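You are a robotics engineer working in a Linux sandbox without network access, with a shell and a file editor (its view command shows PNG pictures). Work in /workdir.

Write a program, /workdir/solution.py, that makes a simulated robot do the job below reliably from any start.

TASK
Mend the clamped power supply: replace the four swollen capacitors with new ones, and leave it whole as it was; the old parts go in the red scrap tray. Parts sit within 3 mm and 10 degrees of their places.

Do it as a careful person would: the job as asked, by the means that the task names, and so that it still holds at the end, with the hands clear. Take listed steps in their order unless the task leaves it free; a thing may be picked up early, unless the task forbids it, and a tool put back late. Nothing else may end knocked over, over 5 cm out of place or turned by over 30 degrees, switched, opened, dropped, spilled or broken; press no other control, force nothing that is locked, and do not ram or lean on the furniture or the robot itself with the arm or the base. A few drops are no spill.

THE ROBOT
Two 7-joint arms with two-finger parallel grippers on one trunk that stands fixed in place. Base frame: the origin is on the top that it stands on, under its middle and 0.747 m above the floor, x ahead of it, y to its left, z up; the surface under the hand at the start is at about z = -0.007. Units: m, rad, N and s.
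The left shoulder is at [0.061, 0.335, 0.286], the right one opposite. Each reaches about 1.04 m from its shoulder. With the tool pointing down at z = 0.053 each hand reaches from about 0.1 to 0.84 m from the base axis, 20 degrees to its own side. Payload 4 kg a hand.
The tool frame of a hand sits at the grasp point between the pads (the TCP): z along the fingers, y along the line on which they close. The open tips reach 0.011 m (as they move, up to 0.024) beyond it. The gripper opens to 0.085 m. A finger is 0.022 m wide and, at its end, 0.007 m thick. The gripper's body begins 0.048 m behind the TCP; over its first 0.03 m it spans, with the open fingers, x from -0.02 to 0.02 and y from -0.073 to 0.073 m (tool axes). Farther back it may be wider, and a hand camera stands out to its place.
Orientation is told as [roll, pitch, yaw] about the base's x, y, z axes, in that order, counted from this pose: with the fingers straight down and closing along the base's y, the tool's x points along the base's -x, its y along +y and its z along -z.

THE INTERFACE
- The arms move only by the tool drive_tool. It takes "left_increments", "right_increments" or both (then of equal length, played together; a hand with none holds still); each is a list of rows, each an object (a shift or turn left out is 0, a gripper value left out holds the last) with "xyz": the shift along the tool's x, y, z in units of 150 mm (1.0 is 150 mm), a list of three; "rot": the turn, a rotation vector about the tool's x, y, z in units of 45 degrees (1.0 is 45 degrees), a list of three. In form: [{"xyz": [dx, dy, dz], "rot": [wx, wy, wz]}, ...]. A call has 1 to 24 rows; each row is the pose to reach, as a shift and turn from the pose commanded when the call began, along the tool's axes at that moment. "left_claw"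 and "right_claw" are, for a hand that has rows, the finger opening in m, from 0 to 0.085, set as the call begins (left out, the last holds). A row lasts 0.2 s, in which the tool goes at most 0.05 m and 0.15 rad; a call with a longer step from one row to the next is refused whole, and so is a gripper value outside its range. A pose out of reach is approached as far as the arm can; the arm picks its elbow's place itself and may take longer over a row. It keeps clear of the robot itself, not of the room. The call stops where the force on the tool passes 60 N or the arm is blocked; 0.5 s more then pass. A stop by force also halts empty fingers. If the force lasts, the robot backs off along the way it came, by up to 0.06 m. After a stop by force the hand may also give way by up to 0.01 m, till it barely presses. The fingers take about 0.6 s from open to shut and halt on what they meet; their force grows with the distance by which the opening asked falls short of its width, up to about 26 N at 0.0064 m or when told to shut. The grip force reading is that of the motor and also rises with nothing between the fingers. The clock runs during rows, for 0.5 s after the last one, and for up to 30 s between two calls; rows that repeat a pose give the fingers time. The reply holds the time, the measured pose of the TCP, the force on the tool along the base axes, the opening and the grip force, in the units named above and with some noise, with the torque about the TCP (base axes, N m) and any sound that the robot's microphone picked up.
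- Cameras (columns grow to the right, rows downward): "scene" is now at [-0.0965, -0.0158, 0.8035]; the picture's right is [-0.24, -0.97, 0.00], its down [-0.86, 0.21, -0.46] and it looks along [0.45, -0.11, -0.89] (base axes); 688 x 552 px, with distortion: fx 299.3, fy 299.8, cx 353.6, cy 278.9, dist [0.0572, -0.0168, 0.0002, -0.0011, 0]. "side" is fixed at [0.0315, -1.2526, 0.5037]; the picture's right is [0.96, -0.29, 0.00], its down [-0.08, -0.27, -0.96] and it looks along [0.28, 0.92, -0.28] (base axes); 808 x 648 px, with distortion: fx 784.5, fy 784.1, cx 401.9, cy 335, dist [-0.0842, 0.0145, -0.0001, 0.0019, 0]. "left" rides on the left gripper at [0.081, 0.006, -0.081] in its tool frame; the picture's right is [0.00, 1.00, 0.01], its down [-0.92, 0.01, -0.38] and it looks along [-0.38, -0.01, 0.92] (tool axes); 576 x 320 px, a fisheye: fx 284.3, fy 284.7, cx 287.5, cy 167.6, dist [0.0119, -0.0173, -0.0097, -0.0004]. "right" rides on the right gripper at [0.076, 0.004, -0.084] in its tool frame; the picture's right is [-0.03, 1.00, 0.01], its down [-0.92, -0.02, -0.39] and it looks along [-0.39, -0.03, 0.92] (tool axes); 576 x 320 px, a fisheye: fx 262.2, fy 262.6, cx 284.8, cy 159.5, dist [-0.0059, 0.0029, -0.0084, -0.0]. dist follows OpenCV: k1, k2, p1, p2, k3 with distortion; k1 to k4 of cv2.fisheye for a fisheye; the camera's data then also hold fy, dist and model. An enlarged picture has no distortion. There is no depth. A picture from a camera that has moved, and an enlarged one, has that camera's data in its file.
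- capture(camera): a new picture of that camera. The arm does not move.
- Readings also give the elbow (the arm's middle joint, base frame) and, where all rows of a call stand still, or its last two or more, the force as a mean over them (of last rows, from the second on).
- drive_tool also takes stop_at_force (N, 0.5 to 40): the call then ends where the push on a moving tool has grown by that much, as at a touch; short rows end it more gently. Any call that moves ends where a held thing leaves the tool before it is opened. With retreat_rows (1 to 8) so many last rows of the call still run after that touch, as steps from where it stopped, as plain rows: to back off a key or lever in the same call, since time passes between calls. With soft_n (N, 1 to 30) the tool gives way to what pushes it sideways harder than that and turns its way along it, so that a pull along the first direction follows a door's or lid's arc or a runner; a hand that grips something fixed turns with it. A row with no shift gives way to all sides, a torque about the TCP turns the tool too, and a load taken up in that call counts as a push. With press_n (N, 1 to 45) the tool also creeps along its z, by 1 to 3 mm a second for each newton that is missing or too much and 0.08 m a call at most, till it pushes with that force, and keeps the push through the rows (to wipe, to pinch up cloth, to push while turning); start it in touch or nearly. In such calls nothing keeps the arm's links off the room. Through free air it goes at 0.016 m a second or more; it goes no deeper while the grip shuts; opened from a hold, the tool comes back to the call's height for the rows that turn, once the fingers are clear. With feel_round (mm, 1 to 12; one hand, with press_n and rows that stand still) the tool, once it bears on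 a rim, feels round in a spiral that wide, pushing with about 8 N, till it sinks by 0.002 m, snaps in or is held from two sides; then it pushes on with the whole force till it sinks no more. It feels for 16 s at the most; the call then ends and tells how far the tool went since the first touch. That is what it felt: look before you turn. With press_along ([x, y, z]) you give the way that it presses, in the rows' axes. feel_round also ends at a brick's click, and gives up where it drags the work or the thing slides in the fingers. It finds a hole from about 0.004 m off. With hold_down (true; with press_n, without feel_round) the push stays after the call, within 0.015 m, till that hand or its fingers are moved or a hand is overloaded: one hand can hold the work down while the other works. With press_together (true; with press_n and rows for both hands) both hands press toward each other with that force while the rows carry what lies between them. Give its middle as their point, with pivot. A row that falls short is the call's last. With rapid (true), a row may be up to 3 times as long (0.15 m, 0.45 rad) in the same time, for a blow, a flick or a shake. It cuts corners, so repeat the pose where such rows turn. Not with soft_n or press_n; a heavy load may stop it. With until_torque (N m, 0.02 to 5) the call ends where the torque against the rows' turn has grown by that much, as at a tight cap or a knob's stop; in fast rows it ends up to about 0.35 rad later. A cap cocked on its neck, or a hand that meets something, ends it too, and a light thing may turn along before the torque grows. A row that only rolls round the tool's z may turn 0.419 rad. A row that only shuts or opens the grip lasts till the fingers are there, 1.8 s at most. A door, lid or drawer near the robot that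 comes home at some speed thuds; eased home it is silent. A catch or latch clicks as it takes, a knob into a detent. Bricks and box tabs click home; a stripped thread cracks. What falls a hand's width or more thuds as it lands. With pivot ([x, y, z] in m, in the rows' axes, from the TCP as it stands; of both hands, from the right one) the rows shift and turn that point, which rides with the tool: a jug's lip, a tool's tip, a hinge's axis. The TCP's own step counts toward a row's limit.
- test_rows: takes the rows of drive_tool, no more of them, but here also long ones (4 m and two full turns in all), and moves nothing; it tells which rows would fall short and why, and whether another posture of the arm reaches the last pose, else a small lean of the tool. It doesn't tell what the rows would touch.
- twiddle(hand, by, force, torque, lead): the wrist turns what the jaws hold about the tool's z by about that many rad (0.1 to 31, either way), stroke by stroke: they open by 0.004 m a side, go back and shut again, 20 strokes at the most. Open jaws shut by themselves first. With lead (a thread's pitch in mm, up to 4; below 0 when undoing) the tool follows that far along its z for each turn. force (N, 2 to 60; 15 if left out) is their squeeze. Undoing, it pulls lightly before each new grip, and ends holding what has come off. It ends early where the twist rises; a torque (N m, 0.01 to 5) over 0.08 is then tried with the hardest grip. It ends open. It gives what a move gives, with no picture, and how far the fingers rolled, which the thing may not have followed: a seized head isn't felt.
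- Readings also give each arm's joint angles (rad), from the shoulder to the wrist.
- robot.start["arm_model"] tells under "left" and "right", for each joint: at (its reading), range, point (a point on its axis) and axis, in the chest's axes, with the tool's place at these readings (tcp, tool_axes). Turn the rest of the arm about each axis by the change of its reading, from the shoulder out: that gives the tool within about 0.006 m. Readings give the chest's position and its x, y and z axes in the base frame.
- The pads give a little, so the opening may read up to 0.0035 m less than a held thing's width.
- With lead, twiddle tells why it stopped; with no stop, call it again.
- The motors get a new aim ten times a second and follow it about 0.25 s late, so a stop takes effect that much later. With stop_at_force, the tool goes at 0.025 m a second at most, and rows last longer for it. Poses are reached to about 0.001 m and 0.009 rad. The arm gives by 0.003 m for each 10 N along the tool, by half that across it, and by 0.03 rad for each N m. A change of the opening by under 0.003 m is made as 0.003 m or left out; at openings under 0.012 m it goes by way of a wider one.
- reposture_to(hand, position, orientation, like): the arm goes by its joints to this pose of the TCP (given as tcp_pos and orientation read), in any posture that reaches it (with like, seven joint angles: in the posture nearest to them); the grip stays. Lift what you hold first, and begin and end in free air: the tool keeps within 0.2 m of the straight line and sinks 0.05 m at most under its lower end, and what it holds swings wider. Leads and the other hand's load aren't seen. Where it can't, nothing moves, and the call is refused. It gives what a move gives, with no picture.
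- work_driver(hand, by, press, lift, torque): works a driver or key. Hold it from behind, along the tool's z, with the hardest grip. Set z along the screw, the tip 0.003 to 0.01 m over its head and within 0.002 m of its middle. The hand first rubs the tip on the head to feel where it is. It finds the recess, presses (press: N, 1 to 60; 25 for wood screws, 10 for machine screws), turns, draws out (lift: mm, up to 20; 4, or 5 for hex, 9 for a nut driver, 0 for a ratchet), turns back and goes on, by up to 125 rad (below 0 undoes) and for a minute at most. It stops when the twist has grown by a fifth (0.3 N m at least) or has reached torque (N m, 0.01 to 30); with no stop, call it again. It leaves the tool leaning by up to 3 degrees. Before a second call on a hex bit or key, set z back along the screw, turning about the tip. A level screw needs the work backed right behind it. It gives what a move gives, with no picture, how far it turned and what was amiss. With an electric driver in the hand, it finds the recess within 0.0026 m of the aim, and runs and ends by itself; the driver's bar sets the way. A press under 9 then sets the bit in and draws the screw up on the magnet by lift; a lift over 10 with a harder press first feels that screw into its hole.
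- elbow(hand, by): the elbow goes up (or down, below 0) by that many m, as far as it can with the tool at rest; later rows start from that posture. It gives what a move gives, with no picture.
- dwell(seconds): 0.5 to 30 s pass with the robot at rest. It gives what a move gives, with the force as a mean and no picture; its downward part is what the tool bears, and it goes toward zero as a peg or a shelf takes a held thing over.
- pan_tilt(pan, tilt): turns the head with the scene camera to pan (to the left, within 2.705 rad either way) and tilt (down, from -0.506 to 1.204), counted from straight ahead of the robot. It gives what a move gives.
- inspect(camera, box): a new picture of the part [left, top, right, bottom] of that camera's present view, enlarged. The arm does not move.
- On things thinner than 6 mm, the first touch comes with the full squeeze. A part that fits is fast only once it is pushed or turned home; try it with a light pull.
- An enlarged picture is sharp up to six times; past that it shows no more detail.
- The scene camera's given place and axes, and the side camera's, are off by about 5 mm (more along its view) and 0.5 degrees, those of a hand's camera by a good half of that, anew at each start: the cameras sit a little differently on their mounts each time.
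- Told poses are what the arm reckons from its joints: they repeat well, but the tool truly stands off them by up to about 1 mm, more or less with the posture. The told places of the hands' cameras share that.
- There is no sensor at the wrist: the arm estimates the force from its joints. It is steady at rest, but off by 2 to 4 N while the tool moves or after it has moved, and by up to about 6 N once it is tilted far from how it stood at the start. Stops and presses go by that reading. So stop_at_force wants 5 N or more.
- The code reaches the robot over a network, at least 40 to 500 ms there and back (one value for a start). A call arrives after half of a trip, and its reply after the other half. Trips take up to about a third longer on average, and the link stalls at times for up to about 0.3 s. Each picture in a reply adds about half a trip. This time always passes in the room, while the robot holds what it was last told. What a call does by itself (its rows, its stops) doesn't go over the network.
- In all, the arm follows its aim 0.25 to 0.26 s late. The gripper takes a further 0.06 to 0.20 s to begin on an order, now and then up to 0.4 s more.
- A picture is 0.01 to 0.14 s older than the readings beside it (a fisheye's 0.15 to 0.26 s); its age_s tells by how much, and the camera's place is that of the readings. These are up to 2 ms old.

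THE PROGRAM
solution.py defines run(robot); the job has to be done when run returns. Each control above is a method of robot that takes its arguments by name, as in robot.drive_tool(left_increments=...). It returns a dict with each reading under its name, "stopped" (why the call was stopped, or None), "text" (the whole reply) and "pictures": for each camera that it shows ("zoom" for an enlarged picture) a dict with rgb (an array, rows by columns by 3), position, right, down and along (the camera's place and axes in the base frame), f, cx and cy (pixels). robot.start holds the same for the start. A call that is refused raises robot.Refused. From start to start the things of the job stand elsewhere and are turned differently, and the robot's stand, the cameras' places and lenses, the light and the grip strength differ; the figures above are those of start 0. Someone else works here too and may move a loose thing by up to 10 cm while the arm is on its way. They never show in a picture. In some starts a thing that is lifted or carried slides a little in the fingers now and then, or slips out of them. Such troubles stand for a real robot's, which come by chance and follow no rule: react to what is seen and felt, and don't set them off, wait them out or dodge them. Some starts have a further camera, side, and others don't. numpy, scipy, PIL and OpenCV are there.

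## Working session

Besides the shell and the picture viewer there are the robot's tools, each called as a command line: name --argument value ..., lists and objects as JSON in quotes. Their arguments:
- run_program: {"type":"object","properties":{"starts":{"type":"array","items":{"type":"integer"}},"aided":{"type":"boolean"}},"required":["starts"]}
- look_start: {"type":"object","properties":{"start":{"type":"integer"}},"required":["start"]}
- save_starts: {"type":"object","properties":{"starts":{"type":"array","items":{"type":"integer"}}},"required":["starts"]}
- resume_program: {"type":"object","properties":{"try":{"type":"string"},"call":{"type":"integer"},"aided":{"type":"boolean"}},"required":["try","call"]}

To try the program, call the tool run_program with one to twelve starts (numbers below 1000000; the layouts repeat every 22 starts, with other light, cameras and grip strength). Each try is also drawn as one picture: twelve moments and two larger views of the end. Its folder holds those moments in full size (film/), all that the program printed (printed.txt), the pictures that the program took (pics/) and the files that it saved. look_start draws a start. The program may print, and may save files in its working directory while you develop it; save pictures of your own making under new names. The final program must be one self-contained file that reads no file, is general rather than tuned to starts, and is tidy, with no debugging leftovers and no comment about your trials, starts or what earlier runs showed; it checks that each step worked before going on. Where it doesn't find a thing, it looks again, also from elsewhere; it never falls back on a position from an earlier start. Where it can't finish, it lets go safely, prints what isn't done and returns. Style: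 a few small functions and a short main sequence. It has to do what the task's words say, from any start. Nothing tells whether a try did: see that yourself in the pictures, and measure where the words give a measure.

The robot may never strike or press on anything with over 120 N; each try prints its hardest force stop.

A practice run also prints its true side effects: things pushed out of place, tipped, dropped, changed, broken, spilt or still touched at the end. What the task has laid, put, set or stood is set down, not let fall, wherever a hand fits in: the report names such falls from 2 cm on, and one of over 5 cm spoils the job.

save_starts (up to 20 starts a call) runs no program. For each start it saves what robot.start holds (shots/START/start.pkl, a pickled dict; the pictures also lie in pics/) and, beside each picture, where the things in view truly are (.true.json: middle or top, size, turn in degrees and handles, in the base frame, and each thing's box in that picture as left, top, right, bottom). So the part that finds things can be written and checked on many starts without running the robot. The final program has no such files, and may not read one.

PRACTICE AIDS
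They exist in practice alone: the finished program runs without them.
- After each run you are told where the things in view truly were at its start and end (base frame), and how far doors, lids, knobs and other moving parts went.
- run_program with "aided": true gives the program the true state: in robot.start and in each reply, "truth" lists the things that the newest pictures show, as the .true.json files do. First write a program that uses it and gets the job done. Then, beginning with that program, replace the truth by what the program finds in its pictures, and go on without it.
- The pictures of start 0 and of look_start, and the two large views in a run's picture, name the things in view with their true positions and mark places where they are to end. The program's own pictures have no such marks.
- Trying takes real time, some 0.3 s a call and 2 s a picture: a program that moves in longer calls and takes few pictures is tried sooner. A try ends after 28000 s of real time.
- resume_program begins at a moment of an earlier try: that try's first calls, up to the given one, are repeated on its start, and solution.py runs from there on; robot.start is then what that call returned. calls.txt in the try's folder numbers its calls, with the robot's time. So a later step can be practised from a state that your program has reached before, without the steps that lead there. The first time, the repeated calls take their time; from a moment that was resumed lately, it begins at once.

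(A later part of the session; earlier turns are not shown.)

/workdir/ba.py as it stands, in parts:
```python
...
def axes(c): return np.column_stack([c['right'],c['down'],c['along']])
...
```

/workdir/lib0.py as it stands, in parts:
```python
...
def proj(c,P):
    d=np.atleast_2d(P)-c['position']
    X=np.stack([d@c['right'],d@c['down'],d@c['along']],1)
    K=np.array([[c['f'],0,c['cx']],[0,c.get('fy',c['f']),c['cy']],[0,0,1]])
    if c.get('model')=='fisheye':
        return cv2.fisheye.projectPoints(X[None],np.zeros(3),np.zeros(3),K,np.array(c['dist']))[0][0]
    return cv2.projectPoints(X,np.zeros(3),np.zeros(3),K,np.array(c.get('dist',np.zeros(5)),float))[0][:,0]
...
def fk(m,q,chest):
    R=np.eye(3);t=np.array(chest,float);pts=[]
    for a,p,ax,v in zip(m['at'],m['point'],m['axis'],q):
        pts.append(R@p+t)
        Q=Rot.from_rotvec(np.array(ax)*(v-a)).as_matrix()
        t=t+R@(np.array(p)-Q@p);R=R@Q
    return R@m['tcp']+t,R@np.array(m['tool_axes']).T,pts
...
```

View /workdir/v/a.png

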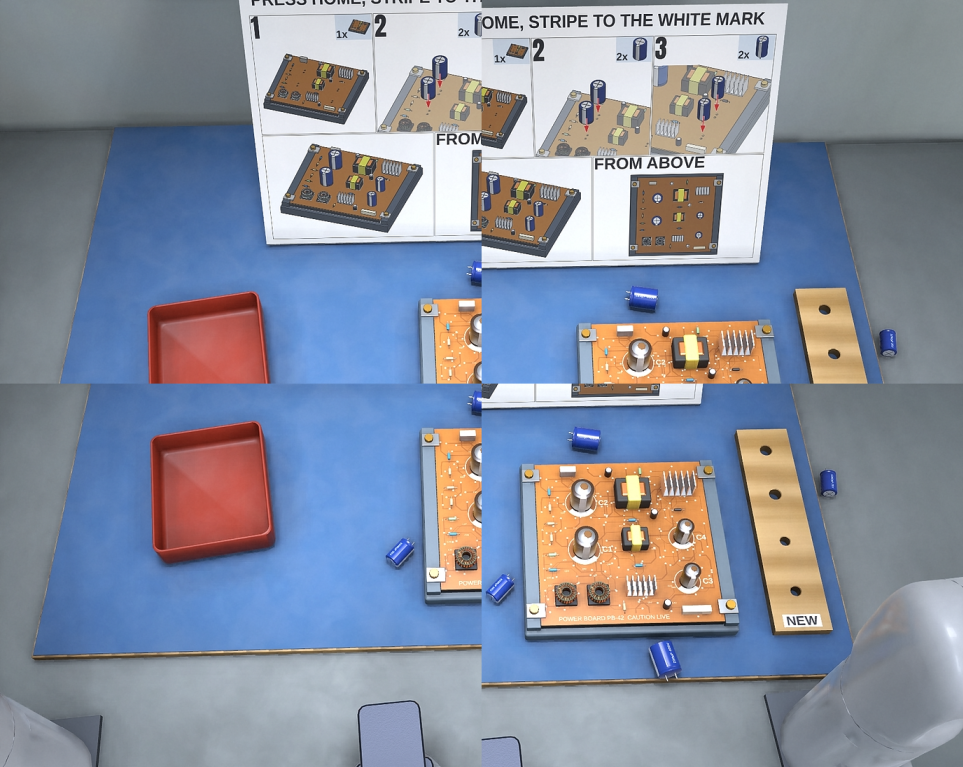

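```bash
cd /workdir && cat > t1.py <<'E'
import pickle,numpy as np
from lib0 import *
np.set_printoptions(precision=3,suppress=True,linewidth=150)
s=pickle.load(open('shots/4/start.pkl','rb'))
for h in('left','right'):
    m=s['arm_model'][h]; print(m.keys(), np.array(m['range']).T)
    p,R,pts=fk(m,np.zeros(7),s['chest position']); print(p,R,np.array(pts),sep='\n')
    for j in range(7):
        q=np.zeros(7);q[j]=.1
        print(j,Rot.from_matrix(fk(m,q,s['chest position'])[1]@R.T).as_rotvec()*10)
E
python t1.py; cat runs/009_start106/calls.txt | head -20; python -c "
import pickle,numpy as np
for i in range(0,20,3):
    s=pickle.load(open(f'/workdir/shots/{i}/start.pkl','rb')); print(s['chest position'],s['arm_model']['left']['point'][0],s['arm_model']['right']['point'][0],s['pictures']['scene']['position'])"
```

```text
dict_keys(['at', 'range', 'point', 'axis', 'slides', 'tcp', 'tool_axes']) [[-3.054 -2.199 -3.054  0.035 -3.054 -2.042 -3.054]
 [ 3.054  2.199  3.054  2.531  3.054  2.042  3.054]]
[0.06  0.329 1.331]
[[-1. -0.  0.]
 [ 0. -1.  0.]
 [ 0.  0.  1.]]
[[0.06  0.33  0.158]
 [0.06  0.335 0.286]
 [0.06  0.342 0.496]
 [0.06  0.335 0.707]
 [0.06  0.329 0.915]
 [0.06  0.329 1.021]
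 [0.06  0.329 1.188]]
0 [ 0.  0. -1.]
1 [-0.  1. -0.]
2 [-0.  0.  1.]
3 [ 0.  1. -0.]
4 [0. 0. 1.]
5 [ 0.  1. -0.]
6 [0. 0. 1.]
dict_keys(['at', 'range', 'point', 'axis', 'slides', 'tcp', 'tool_axes']) [[-3.054 -2.199 -3.054  0.035 -3.054 -2.042 -3.054]
 [ 3.054  2.199  3.054  2.531  3.054  2.042  3.054]]
[ 0.06  -0.329  1.331]
[[-1. -0.  0.]
 [ 0. -1. -0.]
 [ 0. -0.  1.]]
[[ 0.06  -0.33   0.158]
 [ 0.06  -0.335  0.286]
 [ 0.06  -0.342  0.496]
 [ 0.06  -0.335  0.707]
 [ 0.06  -0.329  0.915]
 [ 0.06  -0.329  1.021]
 [ 0.06  -0.329  1.189]]
0 [-0. -0.  1.]
1 [0. 1. 0.]
2 [-0. -0. -1.]
3 [ 0.  1. -0.]
4 [-0. -0. -1.]
5 [0. 1. 0.]
6 [-0.  0. -1.]
1 7.9 s reposture_to
2 11.1 s reposture_to
3 11.5 s inspect
4 25.9 s reposture_to
5 26.0 s inspect
6 31.6 s reposture_to
7 31.8 s inspect
8 39.2 s reposture_to
9 39.4 s inspect
10 44.9 s reposture_to
11 52.3 s reposture_to
12 52.5 s inspect
13 56.1 s reposture_to
14 56.2 s inspect
15 63.5 s reposture_to
16 63.7 s inspect
17 69.1 s reposture_to
18 69.3 s inspect
19 78.6 s reposture_to
20 78.8 s inspect
[-0.0001, -0.0001, 0.2859] [0.06, 0.33, -0.1283] [0.06, -0.33, -0.1283] [-0.0965 -0.0158  0.8035]
[0.0, -0.0, 0.2858] [0.06, 0.33, -0.1283] [0.06, -0.33, -0.1283] [-0.0904 -0.015   0.8092]
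[-0.0, 0.0002, 0.2858] [0.06, 0.33, -0.1283] [0.06, -0.33, -0.1283] [-0.0909 -0.0223  0.8107]
[-0.0, -0.0001, 0.286] [0.06, 0.33, -0.1283] [0.06, -0.33, -0.1283] [-0.0927 -0.0074  0.8056]
[0.0002, 0.0, 0.2857] [0.06, 0.33, -0.1283] [0.06, -0.33, -0.1283] [-0.0947 -0.0121  0.8043]
[0.0, 0.0001, 0.2859] [0.06, 0.33, -0.1283] [0.06, -0.33, -0.1283] [-0.0951  0.002   0.8029]
[0.0, -0.0001, 0.2856] [0.06, 0.33, -0.1283] [0.06, -0.33, -0.1283] [-0.0968 -0.0308  0.8083]
```

```bash
cd /workdir && cat > t1.py <<'E'
import pickle,numpy as np
for i in range(22):
    T=pickle.load(open(f'data/survey{i}.pkl','rb'))['truth']; g=lambda n:[t for t in T if t['name'].startswith(n) and 'centre' in t]
    d=lambda t,s:int(np.hypot(t['centre'][0]-.06,t['centre'][1]-.33*s)*100)
    print(i,g('clamp')[0]['centre'][:2],int(g('clamp')[0]['yaw']),int(g('blue')[0]['yaw']),'seat L',min(d(t,1) for t in g('swo')),max(d(t,1) for t in g('swo')),'R',min(d(t,-1) for t in g('swo')),max(d(t,-1) for t in g('swo')),'tray',[(t['centre'][:2],d(t,1),d(t,-1)) for t in g('red')],'new',[(d(t,1),d(t,-1)) for t in g('new')])
E
python t1.py; python -c "
import pickle,cv2,numpy as np
ims=[pickle.load(open(f'/workdir/data/survey{i}.pkl','rb'))['scene']['rgb'][90:430,130:570] for i in (1,2,3,5,13,21)]
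cv2.imwrite('/workdir/v/a.png',np.vstack([np.hstack(ims[:3]),np.hstack(ims[3:])])[...,::-1])"
```

```text
0 [0.362, -0.083] -84 -84 seat L 47 56 R 31 44 tray [([0.34, 0.264], 28, 65)] new [(52, 53), (66, 20), (76, 41), (76, 50)]
1 [0.421, -0.006] 176 -180 seat L 41 55 R 44 52 tray [([0.754, -0.053], 79, 74)] new [(27, 43), (47, 21), (34, 34), (50, 20)]
2 [0.391, -0.022] -180 -180 seat L 40 54 R 40 49 tray [] new [(56, 14), (35, 42), (30, 49), (29, 38)]
3 [0.405, 0.011] -163 -176 seat L 39 52 R 43 52 tray [] new [(57, 30), (44, 25), (58, 37), (38, 31)]
4 [0.288, -0.163] -94 -94 seat L 49 59 R 20 34 tray [([0.341, 0.174], 32, 57)] new [(59, 41), (52, 17), (80, 30), (40, 35)]
5 [0.408, -0.005] -177 -177 seat L 40 54 R 43 51 tray [([0.774, 0.009], 78, 79)] new [(25, 46), (62, 44), (34, 35), (33, 53)]
6 [0.427, -0.056] 174 177 seat L 45 59 R 41 49 tray [] new [(20, 47), (41, 28), (37, 53), (32, 49)]
7 [0.391, -0.006] -169 -175 seat L 39 53 R 41 50 tray [([0.75, 0.017], 75, 77)] new [(59, 38), (35, 56), (57, 35), (25, 58)]
8 [0.39, -0.013] 178 -179 seat L 40 53 R 41 49 tray [([0.705, -0.035], 74, 70)] new [(32, 35), (19, 51), (54, 24), (59, 35)]
9 [0.371, -0.013] -177 -177 seat L 38 52 R 40 48 tray [([0.687, -0.022], 71, 69)] new [(21, 48), (25, 51), (54, 34), (25, 41)]
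10 [0.357, -0.106] -86 -86 seat L 48 57 R 29 43 tray [([0.334, 0.237], 28, 62)] new [(66, 17), (66, 48), (55, 20), (63, 20)]
11 [0.356, -0.083] -86 -86 seat L 46 55 R 31 44 tray [([0.332, 0.248], 28, 63)] new [(59, 51), (65, 47), (53, 52), (81, 48)]
12 [0.304, -0.131] -92 -92 seat L 47 57 R 23 37 tray [([0.339, 0.209], 30, 60)] new [(60, 11), (64, 41), (69, 11), (73, 17)]
13 [0.321, -0.133] -86 -90 seat L 48 58 R 25 38 tray [] new [(73, 17), (77, 32), (49, 21), (66, 25)]
14 [0.35, -0.082] -85 -85 seat L 45 55 R 30 44 tray [] new [(74, 41), (65, 47), (63, 50), (77, 50)]
15 [0.348, -0.125] -90 -90 seat L 49 59 R 27 41 tray [([0.356, 0.238], 30, 64)] new [(59, 16), (66, 15), (70, 25), (63, 46)]
16 [0.352, -0.121] -90 -90 seat L 49 59 R 28 42 tray [([0.359, 0.242], 31, 64)] new [(60, 50), (75, 25), (56, 13), (51, 22)]
17 [0.329, -0.149] -93 -93 seat L 50 60 R 24 38 tray [([0.368, 0.184], 34, 59)] new [(67, 42), (81, 37), (86, 45), (77, 28)]
18 [0.369, -0.039] -170 180 seat L 41 54 R 37 46 tray [([0.729, -0.033], 76, 73)] new [(53, 20), (33, 34), (23, 48), (45, 31)]
19 [0.346, -0.155] -101 -93 seat L 52 60 R 25 39 tray [([0.373, 0.178], 34, 59)] new [(77, 24), (67, 43), (77, 44), (89, 34)]
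20 [0.36, -0.109] -96 -89 seat L 49 58 R 29 43 tray [([0.357, 0.241], 31, 64)] new [(67, 45), (71, 25), (65, 17), (75, 35)]
21 [0.381, -0.036] 179 178 seat L 40 54 R 39 47 tray [([0.703, -0.052], 74, 70)] new [(53, 26), (31, 47), (47, 19), (40, 26)]
```

View /workdir/v/a.png

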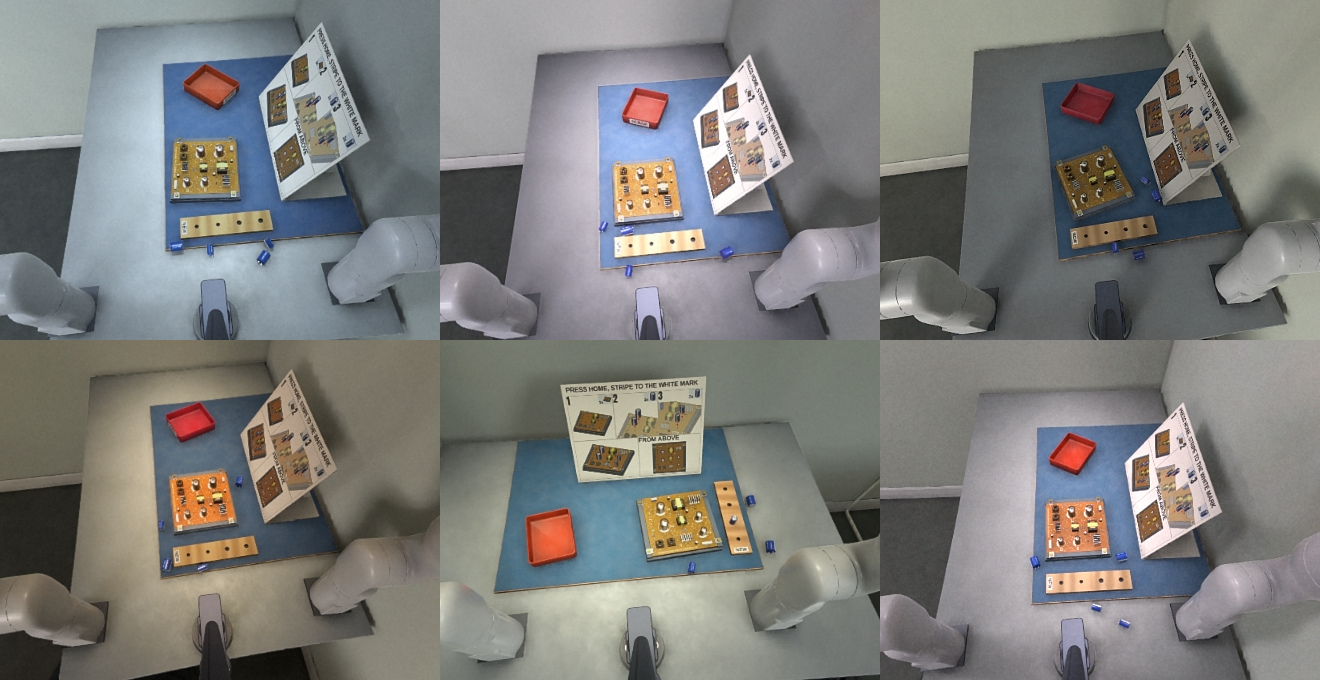

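```bash
cd /workdir && cat > t1.py <<'E'
import pickle,cv2,numpy as np
ims=[]
for n in (106,101):
    d=pickle.load(open(f'data/cal{n}.pkl','rb'))
    g=lambda t:[s for s in d['shots'] if s['tag']==t]
    ims.append(np.hstack([g('held1')[0]['pic']['rgb'],g('tray')[-1]['pic']['rgb']]))
cv2.imwrite('v/a.png',np.vstack(ims)[...,::-1])
E
python t1.py
```

```text
(no output)
```

View /workdir/v/a.png

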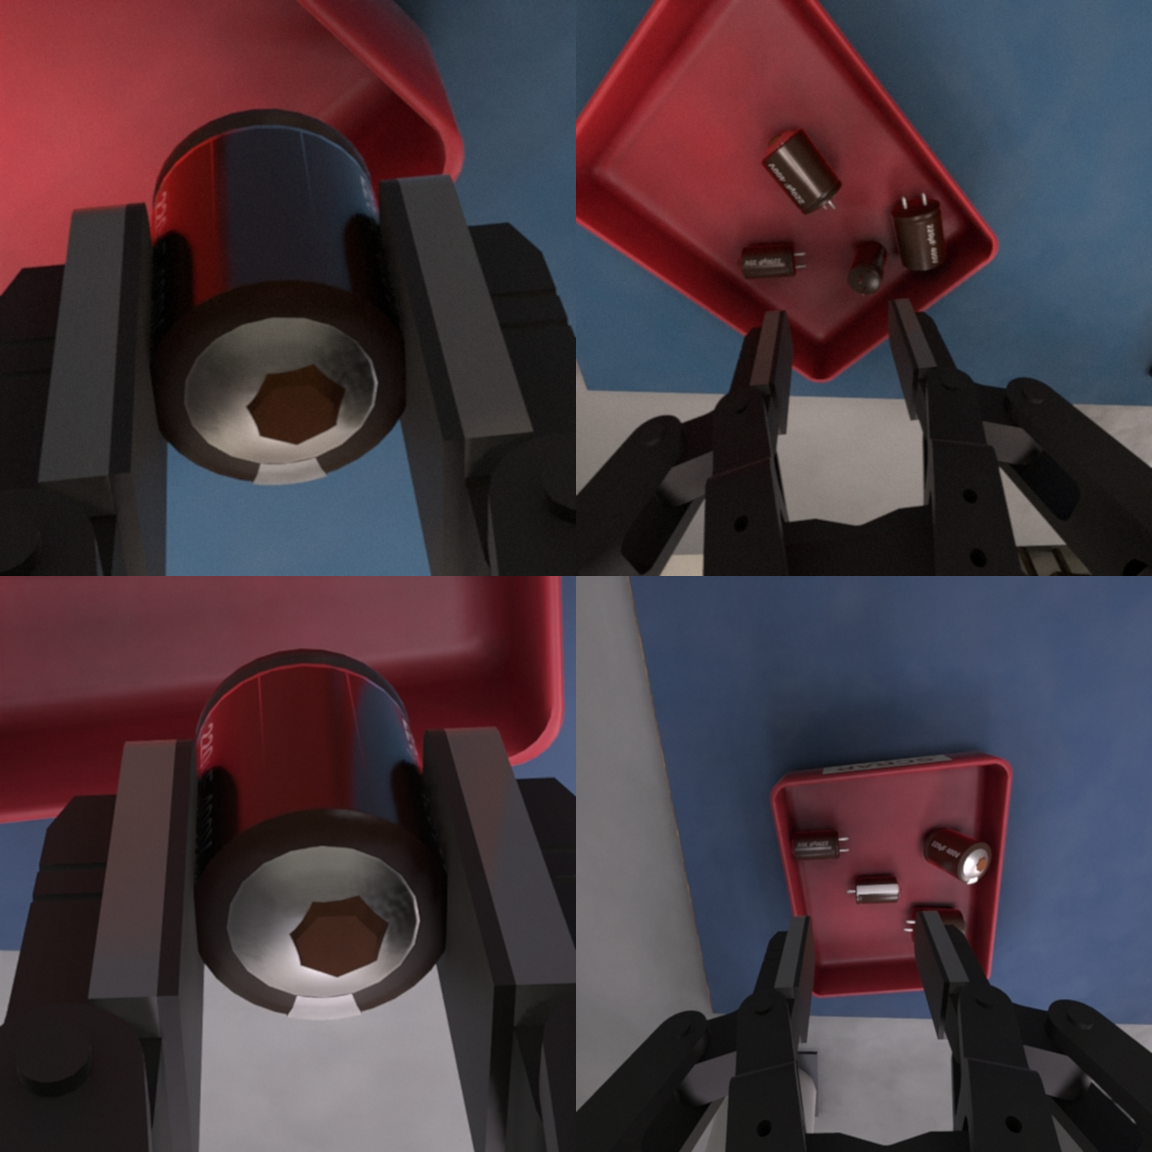

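```bash
cd /workdir && cat > t1.py <<'E'
import pickle,cv2,numpy as np
from lib0 import proj
ims=[]
for i in (0,1,2,3,5,8,12,13,17):
    d=pickle.load(open(f'data/survey{i}.pkl','rb')); T=d['truth']; g=lambda n:[t for t in T if t['name'].startswith(n) and 'centre' in t]
    b=g('blue')[0]; s=b['size'][0]/.75; a=np.radians(b['yaw']); z=g('clamp')[0]['foot_top_z'][0]
    X,Y=np.meshgrid(np.arange(100,400)*.001*s,np.arange(100,-300,-1)*.001*s)
    def P(h): return np.stack([b['centre'][0]+X*np.cos(a)-Y*np.sin(a),b['centre'][1]+X*np.sin(a)+Y*np.cos(a),X*0+z+h],-1)
    out=[]
    for h in (0.012,):
      im=np.zeros(X.shape+(3,),np.uint8)
      for t in d['tiles']:
        uv=proj(t,P(h).reshape(-1,3)).reshape(X.shape+(2,)).astype(np.float32)
        o=cv2.remap(t['rgb'],uv[...,0],uv[...,1],cv2.INTER_LINEAR); m=(uv>1).all(2)&(uv<np.array(t['rgb'].shape[1::-1])-2).all(2); im[m]=o[m]
      out.append(im)
    ims.append(np.hstack(out))
    l=g('capacitor l')[0]; Rm=np.array([[np.cos(a),np.sin(a)],[-np.sin(a),np.cos(a)]])
    print(i,round(s,3),b['size'],b['foot_top_z'],z,np.round(Rm@(np.array(l['centre'])-b['centre'])[:2]/s,3),l['size'],l['yaw']-b['yaw'],np.round(Rm@(np.array(g('clamp')[0]['centre'])-b['centre'])[:2]/s,3))
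cv2.imwrite('v/a.png',np.vstack([np.hstack(ims[:4]),np.hstack(ims[4:8])])[...,::-1])
E
python t1.py
```

```text
0 0.927 [0.695, 0.51, 0.022] [-0.007, 0.015] 0.004 [0.051 0.164] [0.39, 0.179, 0.247] 0.0 [ 0.14  -0.125]
1 0.968 [0.726, 0.533, 0.023] [-0.001, 0.022] 0.01 [0.051 0.163] [0.408, 0.187, 0.258] 0.0 [ 0.131 -0.147]
2 0.992 [0.744, 0.546, 0.024] [-0.001, 0.023] 0.011 [0.048 0.163] [0.389, 0.179, 0.246] 0.0 [ 0.14  -0.124]
3 0.956 [0.717, 0.526, 0.023] [-0.003, 0.02] 0.009 [0.049 0.163] [0.397, 0.182, 0.251] 0.0 [ 0.134 -0.135]
5 0.999 [0.749, 0.549, 0.024] [-0.008, 0.016] 0.004 [0.05  0.163] [0.4, 0.183, 0.253] 0.0 [ 0.132 -0.12 ]
8 0.931 [0.698, 0.512, 0.022] [-0.003, 0.02] 0.008 [0.049 0.164] [0.405, 0.186, 0.256] 0.0 [ 0.149 -0.135]
12 0.963 [0.722, 0.529, 0.023] [-0.007, 0.016] 0.005 [0.05  0.164] [0.393, 0.18, 0.248] 0.0 [ 0.13  -0.128]
13 0.961 [0.721, 0.529, 0.023] [-0.003, 0.02] 0.009 [0.051 0.163] [0.396, 0.181, 0.25] 0.0 [ 0.148 -0.119]
17 0.969 [0.727, 0.533, 0.023] [-0.01, 0.013] 0.002 [0.049 0.164] [0.397, 0.182, 0.251] 0.0 [ 0.14  -0.125]
```

View /workdir/v/a.png

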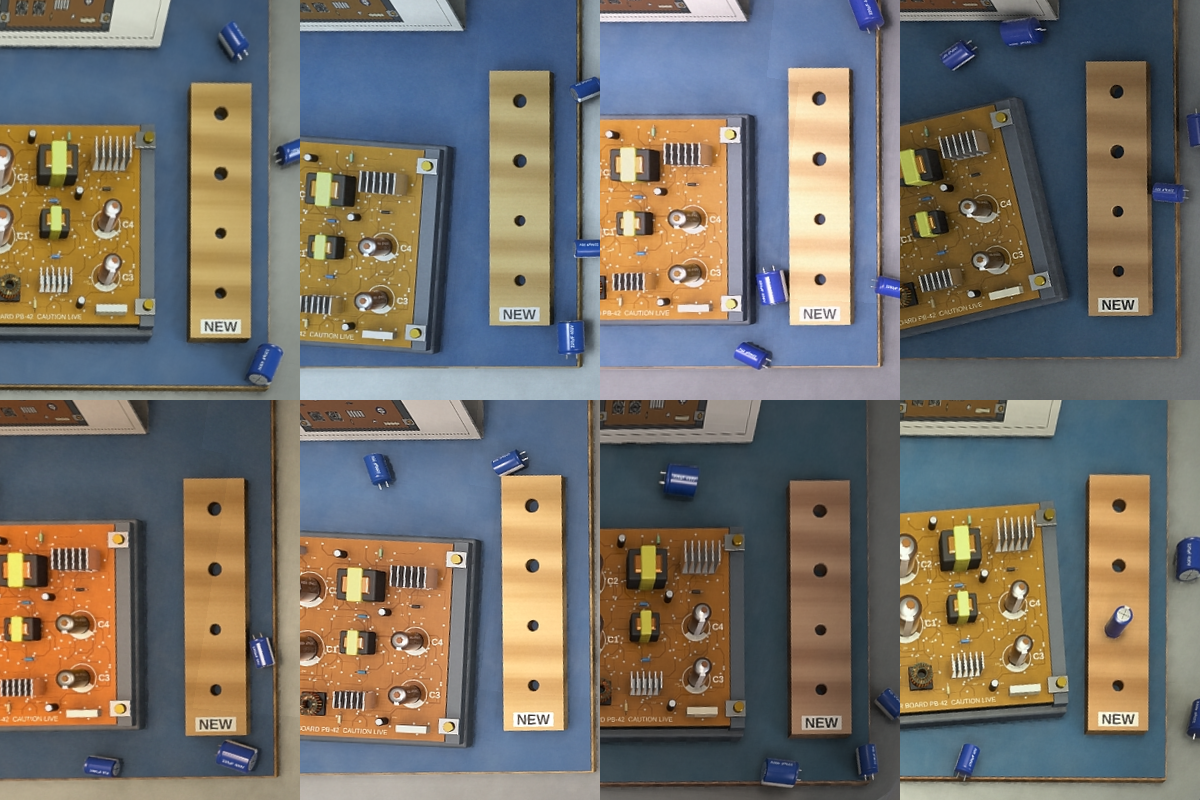

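```bash
cd /workdir
mkdir -p src dev && cat > src/a_base.py <<'E'
"""Replaces the four swollen capacitors of the clamped power supply.

The head camera maps the bench; the hand cameras measure each part from close by.  The old
capacitors are pulled and set down in the tray.  One hand picks each new one up by its pin end and
passes it to the other, which finds its stripe, turns that to the white mark and presses it home.
Poses are 4 x 4 matrices in the base frame, and most functions take whole stacks of them.
"""
from dataclasses import dataclass, replace
from itertools import product

import cv2
import numpy as np
from numpy.linalg import inv, norm
from scipy.spatial.transform import Rotation

MM = 0.001
X, Y, Z = np.eye(3)
RANDOM = np.random.default_rng(0)


class Setback(Exception):
    """A step did not work; the message says which."""


# ---------------------------------------------------------------- geometry

def pose(shift=(0, 0, 0), turn=(0, 0, 0)):
    """The pose with this origin and this rotation vector."""
    shift, turn = np.broadcast_arrays(np.asarray(shift, float), np.asarray(turn, float))
    result = np.tile(np.eye(4), shift.shape[:-1] + (1, 1))
    rotation = Rotation.from_rotvec(turn.reshape(-1, 3).copy())
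    result[..., :3, :3] = rotation.as_matrix().reshape(shift.shape + (3,))
    result[..., :3, 3] = shift
    return result


def frame(origin, x, z):
    """The pose with this origin and z axis whose x axis is nearest to x."""
    z = unit(z)
    y = unit(np.cross(z, x))
    result = pose(origin + 0 * y)
    result[..., :3, 0], result[..., :3, 1], result[..., :3, 2] = np.cross(y, z), y, z
    return result


def place(poses, points):
    """Points given in the frames of the poses, told in the outer frame."""
    return points @ np.swapaxes(poses[..., :3, :3], -1, -2) + poses[..., None, :3, 3]


def origin(poses):
    return poses[..., :3, 3]


def axis(poses, index=2):
    return poses[..., :3, index]


def unit(vectors):
    return vectors / (norm(vectors, axis=-1, keepdims=True) + 1e-12)


def vectors(x, y, z):
    return np.stack(np.broadcast_arrays(x, y, z), axis=-1).astype(float)


def circle(angles, radius=1.0, z=0.0):
    return vectors(radius * np.cos(angles), radius * np.sin(angles), z)


def around(count):
    return np.linspace(-np.pi, np.pi, count, endpoint=False)


def combinations(*values):
    """One flat array for each list of values; together they run through all combinations."""
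    return [grid.ravel() for grid in np.meshgrid(*values, indexing="ij")]


def rotation_vector(poses):
    return Rotation.from_matrix(poses[..., :3, :3]).as_rotvec()


def search(score, spread, start=None, rounds=14, count=240):
    """The parameters near start with the highest score (cross-entropy method), and that score."""
    spread = np.asarray(spread, float)
    mean = np.zeros(len(spread)) if start is None else np.asarray(start, float)
    scatter = np.eye(len(spread))
    for _ in range(rounds):
        steps = RANDOM.multivariate_normal(0 * mean, scatter, count)
        best = steps[np.argsort(-score(mean + steps * spread))[:count // 8]]
        mean = mean + best.mean(axis=0) * spread
        scatter = 0.2 * scatter + 0.8 * best.T @ best / len(best)
    return mean, float(score(mean[None])[0])


def correlation(values, pattern):
    return unit(values - values.mean(axis=-1, keepdims=True)) @ unit(pattern - pattern.mean())


# ---------------------------------------------------------------- pictures

LIGHT, BLUE, RED = range(3)


class View:
    """An enlarged picture as layers of lightness, blueness and redness, with its camera."""

    def __init__(self, picture, correction=0.0):
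        self.eye = picture["position"] + correction
        self.axes = np.column_stack([picture[key] for key in ("right", "down", "along")])
        self.focal, self.centre = picture["f"], np.array([picture["cx"], picture["cy"]])
        red, green, blue = cv2.split(np.log(picture["rgb"].astype(np.float32) + 12))
        self.layers = cv2.merge([(red + green + blue) / 3, blue - (red + green) / 2, red - green])
        self.blurred = {}

    def pixels(self, points):
        local = (points - self.eye) @ self.axes
        return local[..., :2] / np.maximum(local[..., 2:], MM) * self.focal + self.centre

    def shows(self, points):
        pixels = self.pixels(points)
        return np.all((pixels >= 0) & (pixels < self.layers.shape[1::-1]), axis=-1)

    def sample(self, points, blur):
        """The layers where the points appear, smoothed over about that length on the thing."""
        distance = norm(points.reshape(-1, 3).mean(axis=0) - self.eye)
        level = round(2 * np.log2(max(blur * self.focal / distance, 0.5)))
        if level not in self.blurred:
            self.blurred[level] = cv2.GaussianBlur(self.layers, (0, 0), 2 ** (level / 2))
        pixels = self.pixels(points).astype(np.float32).reshape(-1, points.shape[-2], 2)
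        values = cv2.remap(self.blurred[level], pixels, None, cv2.INTER_LINEAR,
                           borderMode=cv2.BORDER_REPLICATE)
        return values.reshape(points.shape)


def zoom_box(camera, direction, half_angle):
    """The box of a camera's picture round a direction that is given in the camera's axes."""
    sideways = norm(direction[:2]) + 1e-9
    fisheye = camera.get("model") == "fisheye"
    radius = np.arctan2(sideways, direction[2]) if fisheye else sideways / direction[2]
    middle = direction[:2] / sideways * radius * camera["f"] + [camera["cx"], camera["cy"]]
    size = np.array(camera["rgb"].shape[1::-1])
    half = np.minimum(half_angle * camera["f"], size / 2)
    middle = np.clip(middle, half, size - half)
    return [int(value) for value in (*(middle - half), *(middle + half))]


E
cat > src/b_arm.py <<'E'
# ---------------------------------------------------------------- arms

UPPER_ARM, FOREARM, HAND = 0.421, 0.314, 0.310
TIP = 0.0235                                    # how far the nearly shut tips reach beyond the TCP
PARKED = np.array([0, -0.2, 0, 0.8, 0, 1.5, 0])  # hand high up, out of the head camera's way
DOWNWARD = np.diag([-1.0, 1.0, -1.0])           # the tool's axes at orientation zero


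def hand_spheres(opening):
    """Spheres (x, y, z, radius) in the tool frame that cover the fingers, wrist and cameras."""
    gap = opening / 2 / MM
    fingers = [(x, gap + 3.5, z, 3.7) for x in (-7.5, 0, 7.5) for z in (20, 12, 2)]
    fingers += [(x, gap + y, 23, 0.7) for x in (-10.5, 10.5) for y in (0.5, 7)]
    fingers += [(0, gap + 8, 10, 8), (0, gap + 10, -5, 11), (0, gap + 26, -30, 12), (0, 55, -62, 18)]
    fingers += [(x, gap + 12, -25, 10) for x in (-11, 11)]
    body = [(0, 0, -78, 38), (0, 0, -120, 46), (0, 0, -170, 50), (0, 0, -230, 50), (0, 0, -310, 65)]
    body += [(x, y, z, r) for x, z, r in ((90, -95, 28), (-42, -115, 24), (62, -160, 28))
             for y in (-22, 22)]
    return np.array(fingers + [(x, -y, z, r) for x, y, z, r in fingers] + body) * MM


class Arm:
    """One arm with its gripper and camera."""

    def __init__(self, robot, name):
        self.robot, self.name, self.reading = robot, name, robot.start
        model = robot.start["arm_model"][name]
        self.shoulder = np.multiply(model["point"][0], [1, 1, 0]) + robot.start["chest position"]
        self.limits = np.array(model["range"]).T
        turn = np.sign(model["axis"][0][2])
        self.signs = np.array([turn, 1, -turn, 1, -turn, 1, -turn])
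        self.lens = robot.start["pictures"][name]
        self.mount = inv(self.pose) @ frame(*(self.lens[k] for k in ("position", "right", "along")))
        self.mount_error = np.zeros(3)
        self.aim = self.pose

    @property
    def pose(self):
        result = pose(self.reading[f"{self.name}_tcp_pos"])
        turn = Rotation.from_euler("xyz", self.reading[f"{self.name}_orientation"])
        result[:3, :3] = turn.as_matrix() @ DOWNWARD
        return result

    @property
    def joints(self):
        return self.signs * self.reading[f"{self.name}_joint angles"]

    @property
    def opening(self):
        return self.reading[f"{self.name}_grip_width"]

    @property
    def force(self):
        return np.array(self.reading[f"{self.name}_wrist_force"])

    def tool_at(self, joints):
        """The tool's poses for joint angles."""
        result = pose(self.shoulder)
        for index, length in enumerate((0, 0, UPPER_ARM, 0, FOREARM, 0, HAND)):
            result = result @ pose(length * Z, joints[..., index, None] * (Y if index % 2 else Z))
        return result @ pose(turn=np.pi * Z)

    def joints_for(self, tools):
        """Joint angles, with the elbow up, for poses of the tool."""
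        x, y, z = np.moveaxis(origin(tools) - HAND * axis(tools) - self.shoulder, -1, 0)
        cosine = (x * x + y * y + z * z - UPPER_ARM ** 2 - FOREARM ** 2) / (2 * UPPER_ARM * FOREARM)
        bearing, elbow = np.arctan2(y, x), np.arccos(np.clip(cosine, -1, 1))
        lift = (np.arctan2(np.hypot(x, y), z)
                - np.arctan2(FOREARM * np.sin(elbow), UPPER_ARM + FOREARM * np.cos(elbow)))
        forearm = pose(turn=vectors(0, 0, bearing)) @ pose(turn=vectors(0, lift + elbow, 0))
        wrist = inv(forearm) @ tools
        side = np.where(wrist[..., 0, 2] < 0, -1, 1)
        return np.stack([bearing, lift, 0 * lift, elbow,
                         np.arctan2(side * wrist[..., 1, 2], side * wrist[..., 0, 2]),
                         side * np.arccos(np.clip(wrist[..., 2, 2], -1, 1)),
                         np.arctan2(-side * wrist[..., 2, 1], side * wrist[..., 2, 0])], axis=-1)

    def ease(self, tools):
        """By how much (rad) the poses keep the arm from its limits and from a straight wrist."""
        joints = self.joints_for(tools)
        room = np.minimum(joints - self.limits[0], self.limits[1] - joints).min(axis=-1)
        return np.minimum.reduce([room, joints[..., 3] - 0.35, np.abs(joints[..., 5]),
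                                  1.5 - np.abs(joints[..., 4])])

    def swing(self, joints):
        """Goes to a posture by the joints."""
        target = self.tool_at(joints)
        angles = Rotation.from_matrix(target[:3, :3] @ DOWNWARD).as_euler("xyz")
        try:
            self.reading = self.robot.reposture_to(
                hand=self.name, position=origin(target).tolist(), orientation=angles.tolist(),
                like=(self.signs * joints).tolist())
        except self.robot.Refused as refusal:
            raise Setback(f"the {self.name} arm can't get there ({refusal})") from refusal
        self.aim = target

    def rows(self, target, step, rest=0):
        """Rows for a straight way to the target, with some more that stay there."""
        way = inv(self.aim) @ target
        shift, turn = origin(way), rotation_vector(way)
        count = int(min(24 - rest, max(norm(shift) / step, norm(turn) / 0.12) + 1))
        shares = np.minimum(np.arange(1, count + rest + 1) / count, 1)
        return {f"{self.name}_increments": [{"xyz": (share * shift / 0.15).tolist(),
                                             "rot": (share * turn / (np.pi / 4)).tolist()}
                                            for share in shares]}

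    def move(self, target, step=0.025, rest=0, claw=None, **options):
        """Goes straight to the target; tells whether the move ran to its end."""
        if claw is not None:
            options[f"{self.name}_claw"] = float(claw)
        self.reading = self.robot.drive_tool(**self.rows(target, step, rest), **options)
        arrived = not self.reading["stopped"] and norm(origin(self.pose - target)) < 3 * MM
        self.aim = target if arrived and "press_n" not in options else self.pose
        return arrived

    def shift(self, offset, **options):
        return self.move(pose(offset) @ self.aim, **options)

    def grip(self, opening):
        self.move(self.aim, rest=1, claw=opening)

    def look(self, point, radius):
        """An enlarged picture of what lies within the radius of the point."""
        direction = place(inv(self.pose @ self.mount), point)[0]
        box = zoom_box(self.lens, direction, radius / norm(direction))
        picture = self.robot.inspect(camera=self.name, box=box)["pictures"]["zoom"]
        return View(picture, self.pose[:3, :3] @ self.mount_error)


E
cat > build.py <<'E'
import sys,glob
s=''.join(open(f).read() for f in sorted(glob.glob('src/*.py'))).rstrip()+'\n'
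open('core.py','w').write(s)
open('solution.py','w').write(s+''.join('\n\n'+open(f'dev/{n}.py').read() for n in sys.argv[1:]))
E
python build.py; cat > t1.py <<'E'
import pickle,numpy as np,lib0
from core import *
np.set_printoptions(precision=3,suppress=True,linewidth=150)
class R: start=pickle.load(open('shots/4/start.pkl','rb'))
for h in('left','right'):
    a=Arm(R,h); print(a.joints,np.abs(a.tool_at(a.joints)-a.pose).max(),a.joints_for(a.pose),a.mount,a.lens.keys())
    q=np.array([.4,.3,0,1.9,.6,-.7,2.5]); print(a.joints_for(a.tool_at(q)),a.tool_at(q)[:3,3],lib0.fk(R.start['arm_model'][h],q*a.signs,R.start['chest position'])[0])
E
python t1.py
```

```text
[-0.565  0.506 -0.209  1.026  0.101  1.618  2.395] 0.0029648437477222123 [-0.678  0.496  0.     1.029  0.     1.616  2.462] [[-0.029 -0.918 -0.395  0.078]
 [ 0.999 -0.044  0.031 -0.001]
 [-0.046 -0.393  0.918 -0.084]
 [ 0.     0.     0.     1.   ]] dict_keys(['position', 'right', 'down', 'along', 'f', 'cx', 'cy', 'fy', 'dist', 'model', 'age_s', 'rgb'])
[ 0.4  0.3  0.   1.9  0.6 -0.7  2.5] [0.718 0.486 0.497] [0.718 0.485 0.496]
[-0.028  0.295 -0.649  1.679  0.187  1.23   2.423] 0.007260765041089079 [-0.517  0.268  0.     1.662 -0.     1.212  2.625] [[ 0.021 -0.892 -0.451  0.078]
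 [ 0.999  0.032 -0.016 -0.005]
 [ 0.028 -0.45   0.892 -0.081]
 [ 0.     0.     0.     1.   ]] dict_keys(['position', 'right', 'down', 'along', 'f', 'cx', 'cy', 'fy', 'dist', 'model', 'age_s', 'rgb'])
[ 0.4  0.3  0.   1.9  0.6 -0.7  2.5] [ 0.718 -0.174  0.497] [ 0.718 -0.173  0.497]
```

```bash
cd /workdir && cat > t1.py <<'E'
import pickle,cv2,numpy as np
from lib0 import proj
ims=[]
for i,k in ((1,3),(8,3)):
    d=pickle.load(open(f'data/survey{i}.pkl','rb')); T=d['truth']; g=lambda n:[t for t in T if t['name'].startswith(n) and 'centre' in t]
    l=g('capacitor l')[0]; a=np.radians(l['yaw']); Rm=np.array([[np.cos(a),np.sin(a),0],[-np.sin(a),np.cos(a),0],[0,0,1]])
    c=d['scene']; im=cv2.resize(c['rgb'],None,fx=3,fy=3,interpolation=cv2.INTER_CUBIC)
    for sx in(-1,1):
      for sy,sz in((-1,-1),(1,-1),(1,1),(.5,1),(0,1)):
        u=proj(c,np.array([sx,sy,sz])*l['size']/2@Rm+l['centre'])[0]*3+1; cv2.circle(im,tuple(u.astype(int)),3,(255,0,0),-1)
    ims.append(im[260:1060,1050:1650])
cv2.imwrite('v/a.png',np.hstack(ims)[...,::-1])
E
python t1.py
```

```text
(no output)
```

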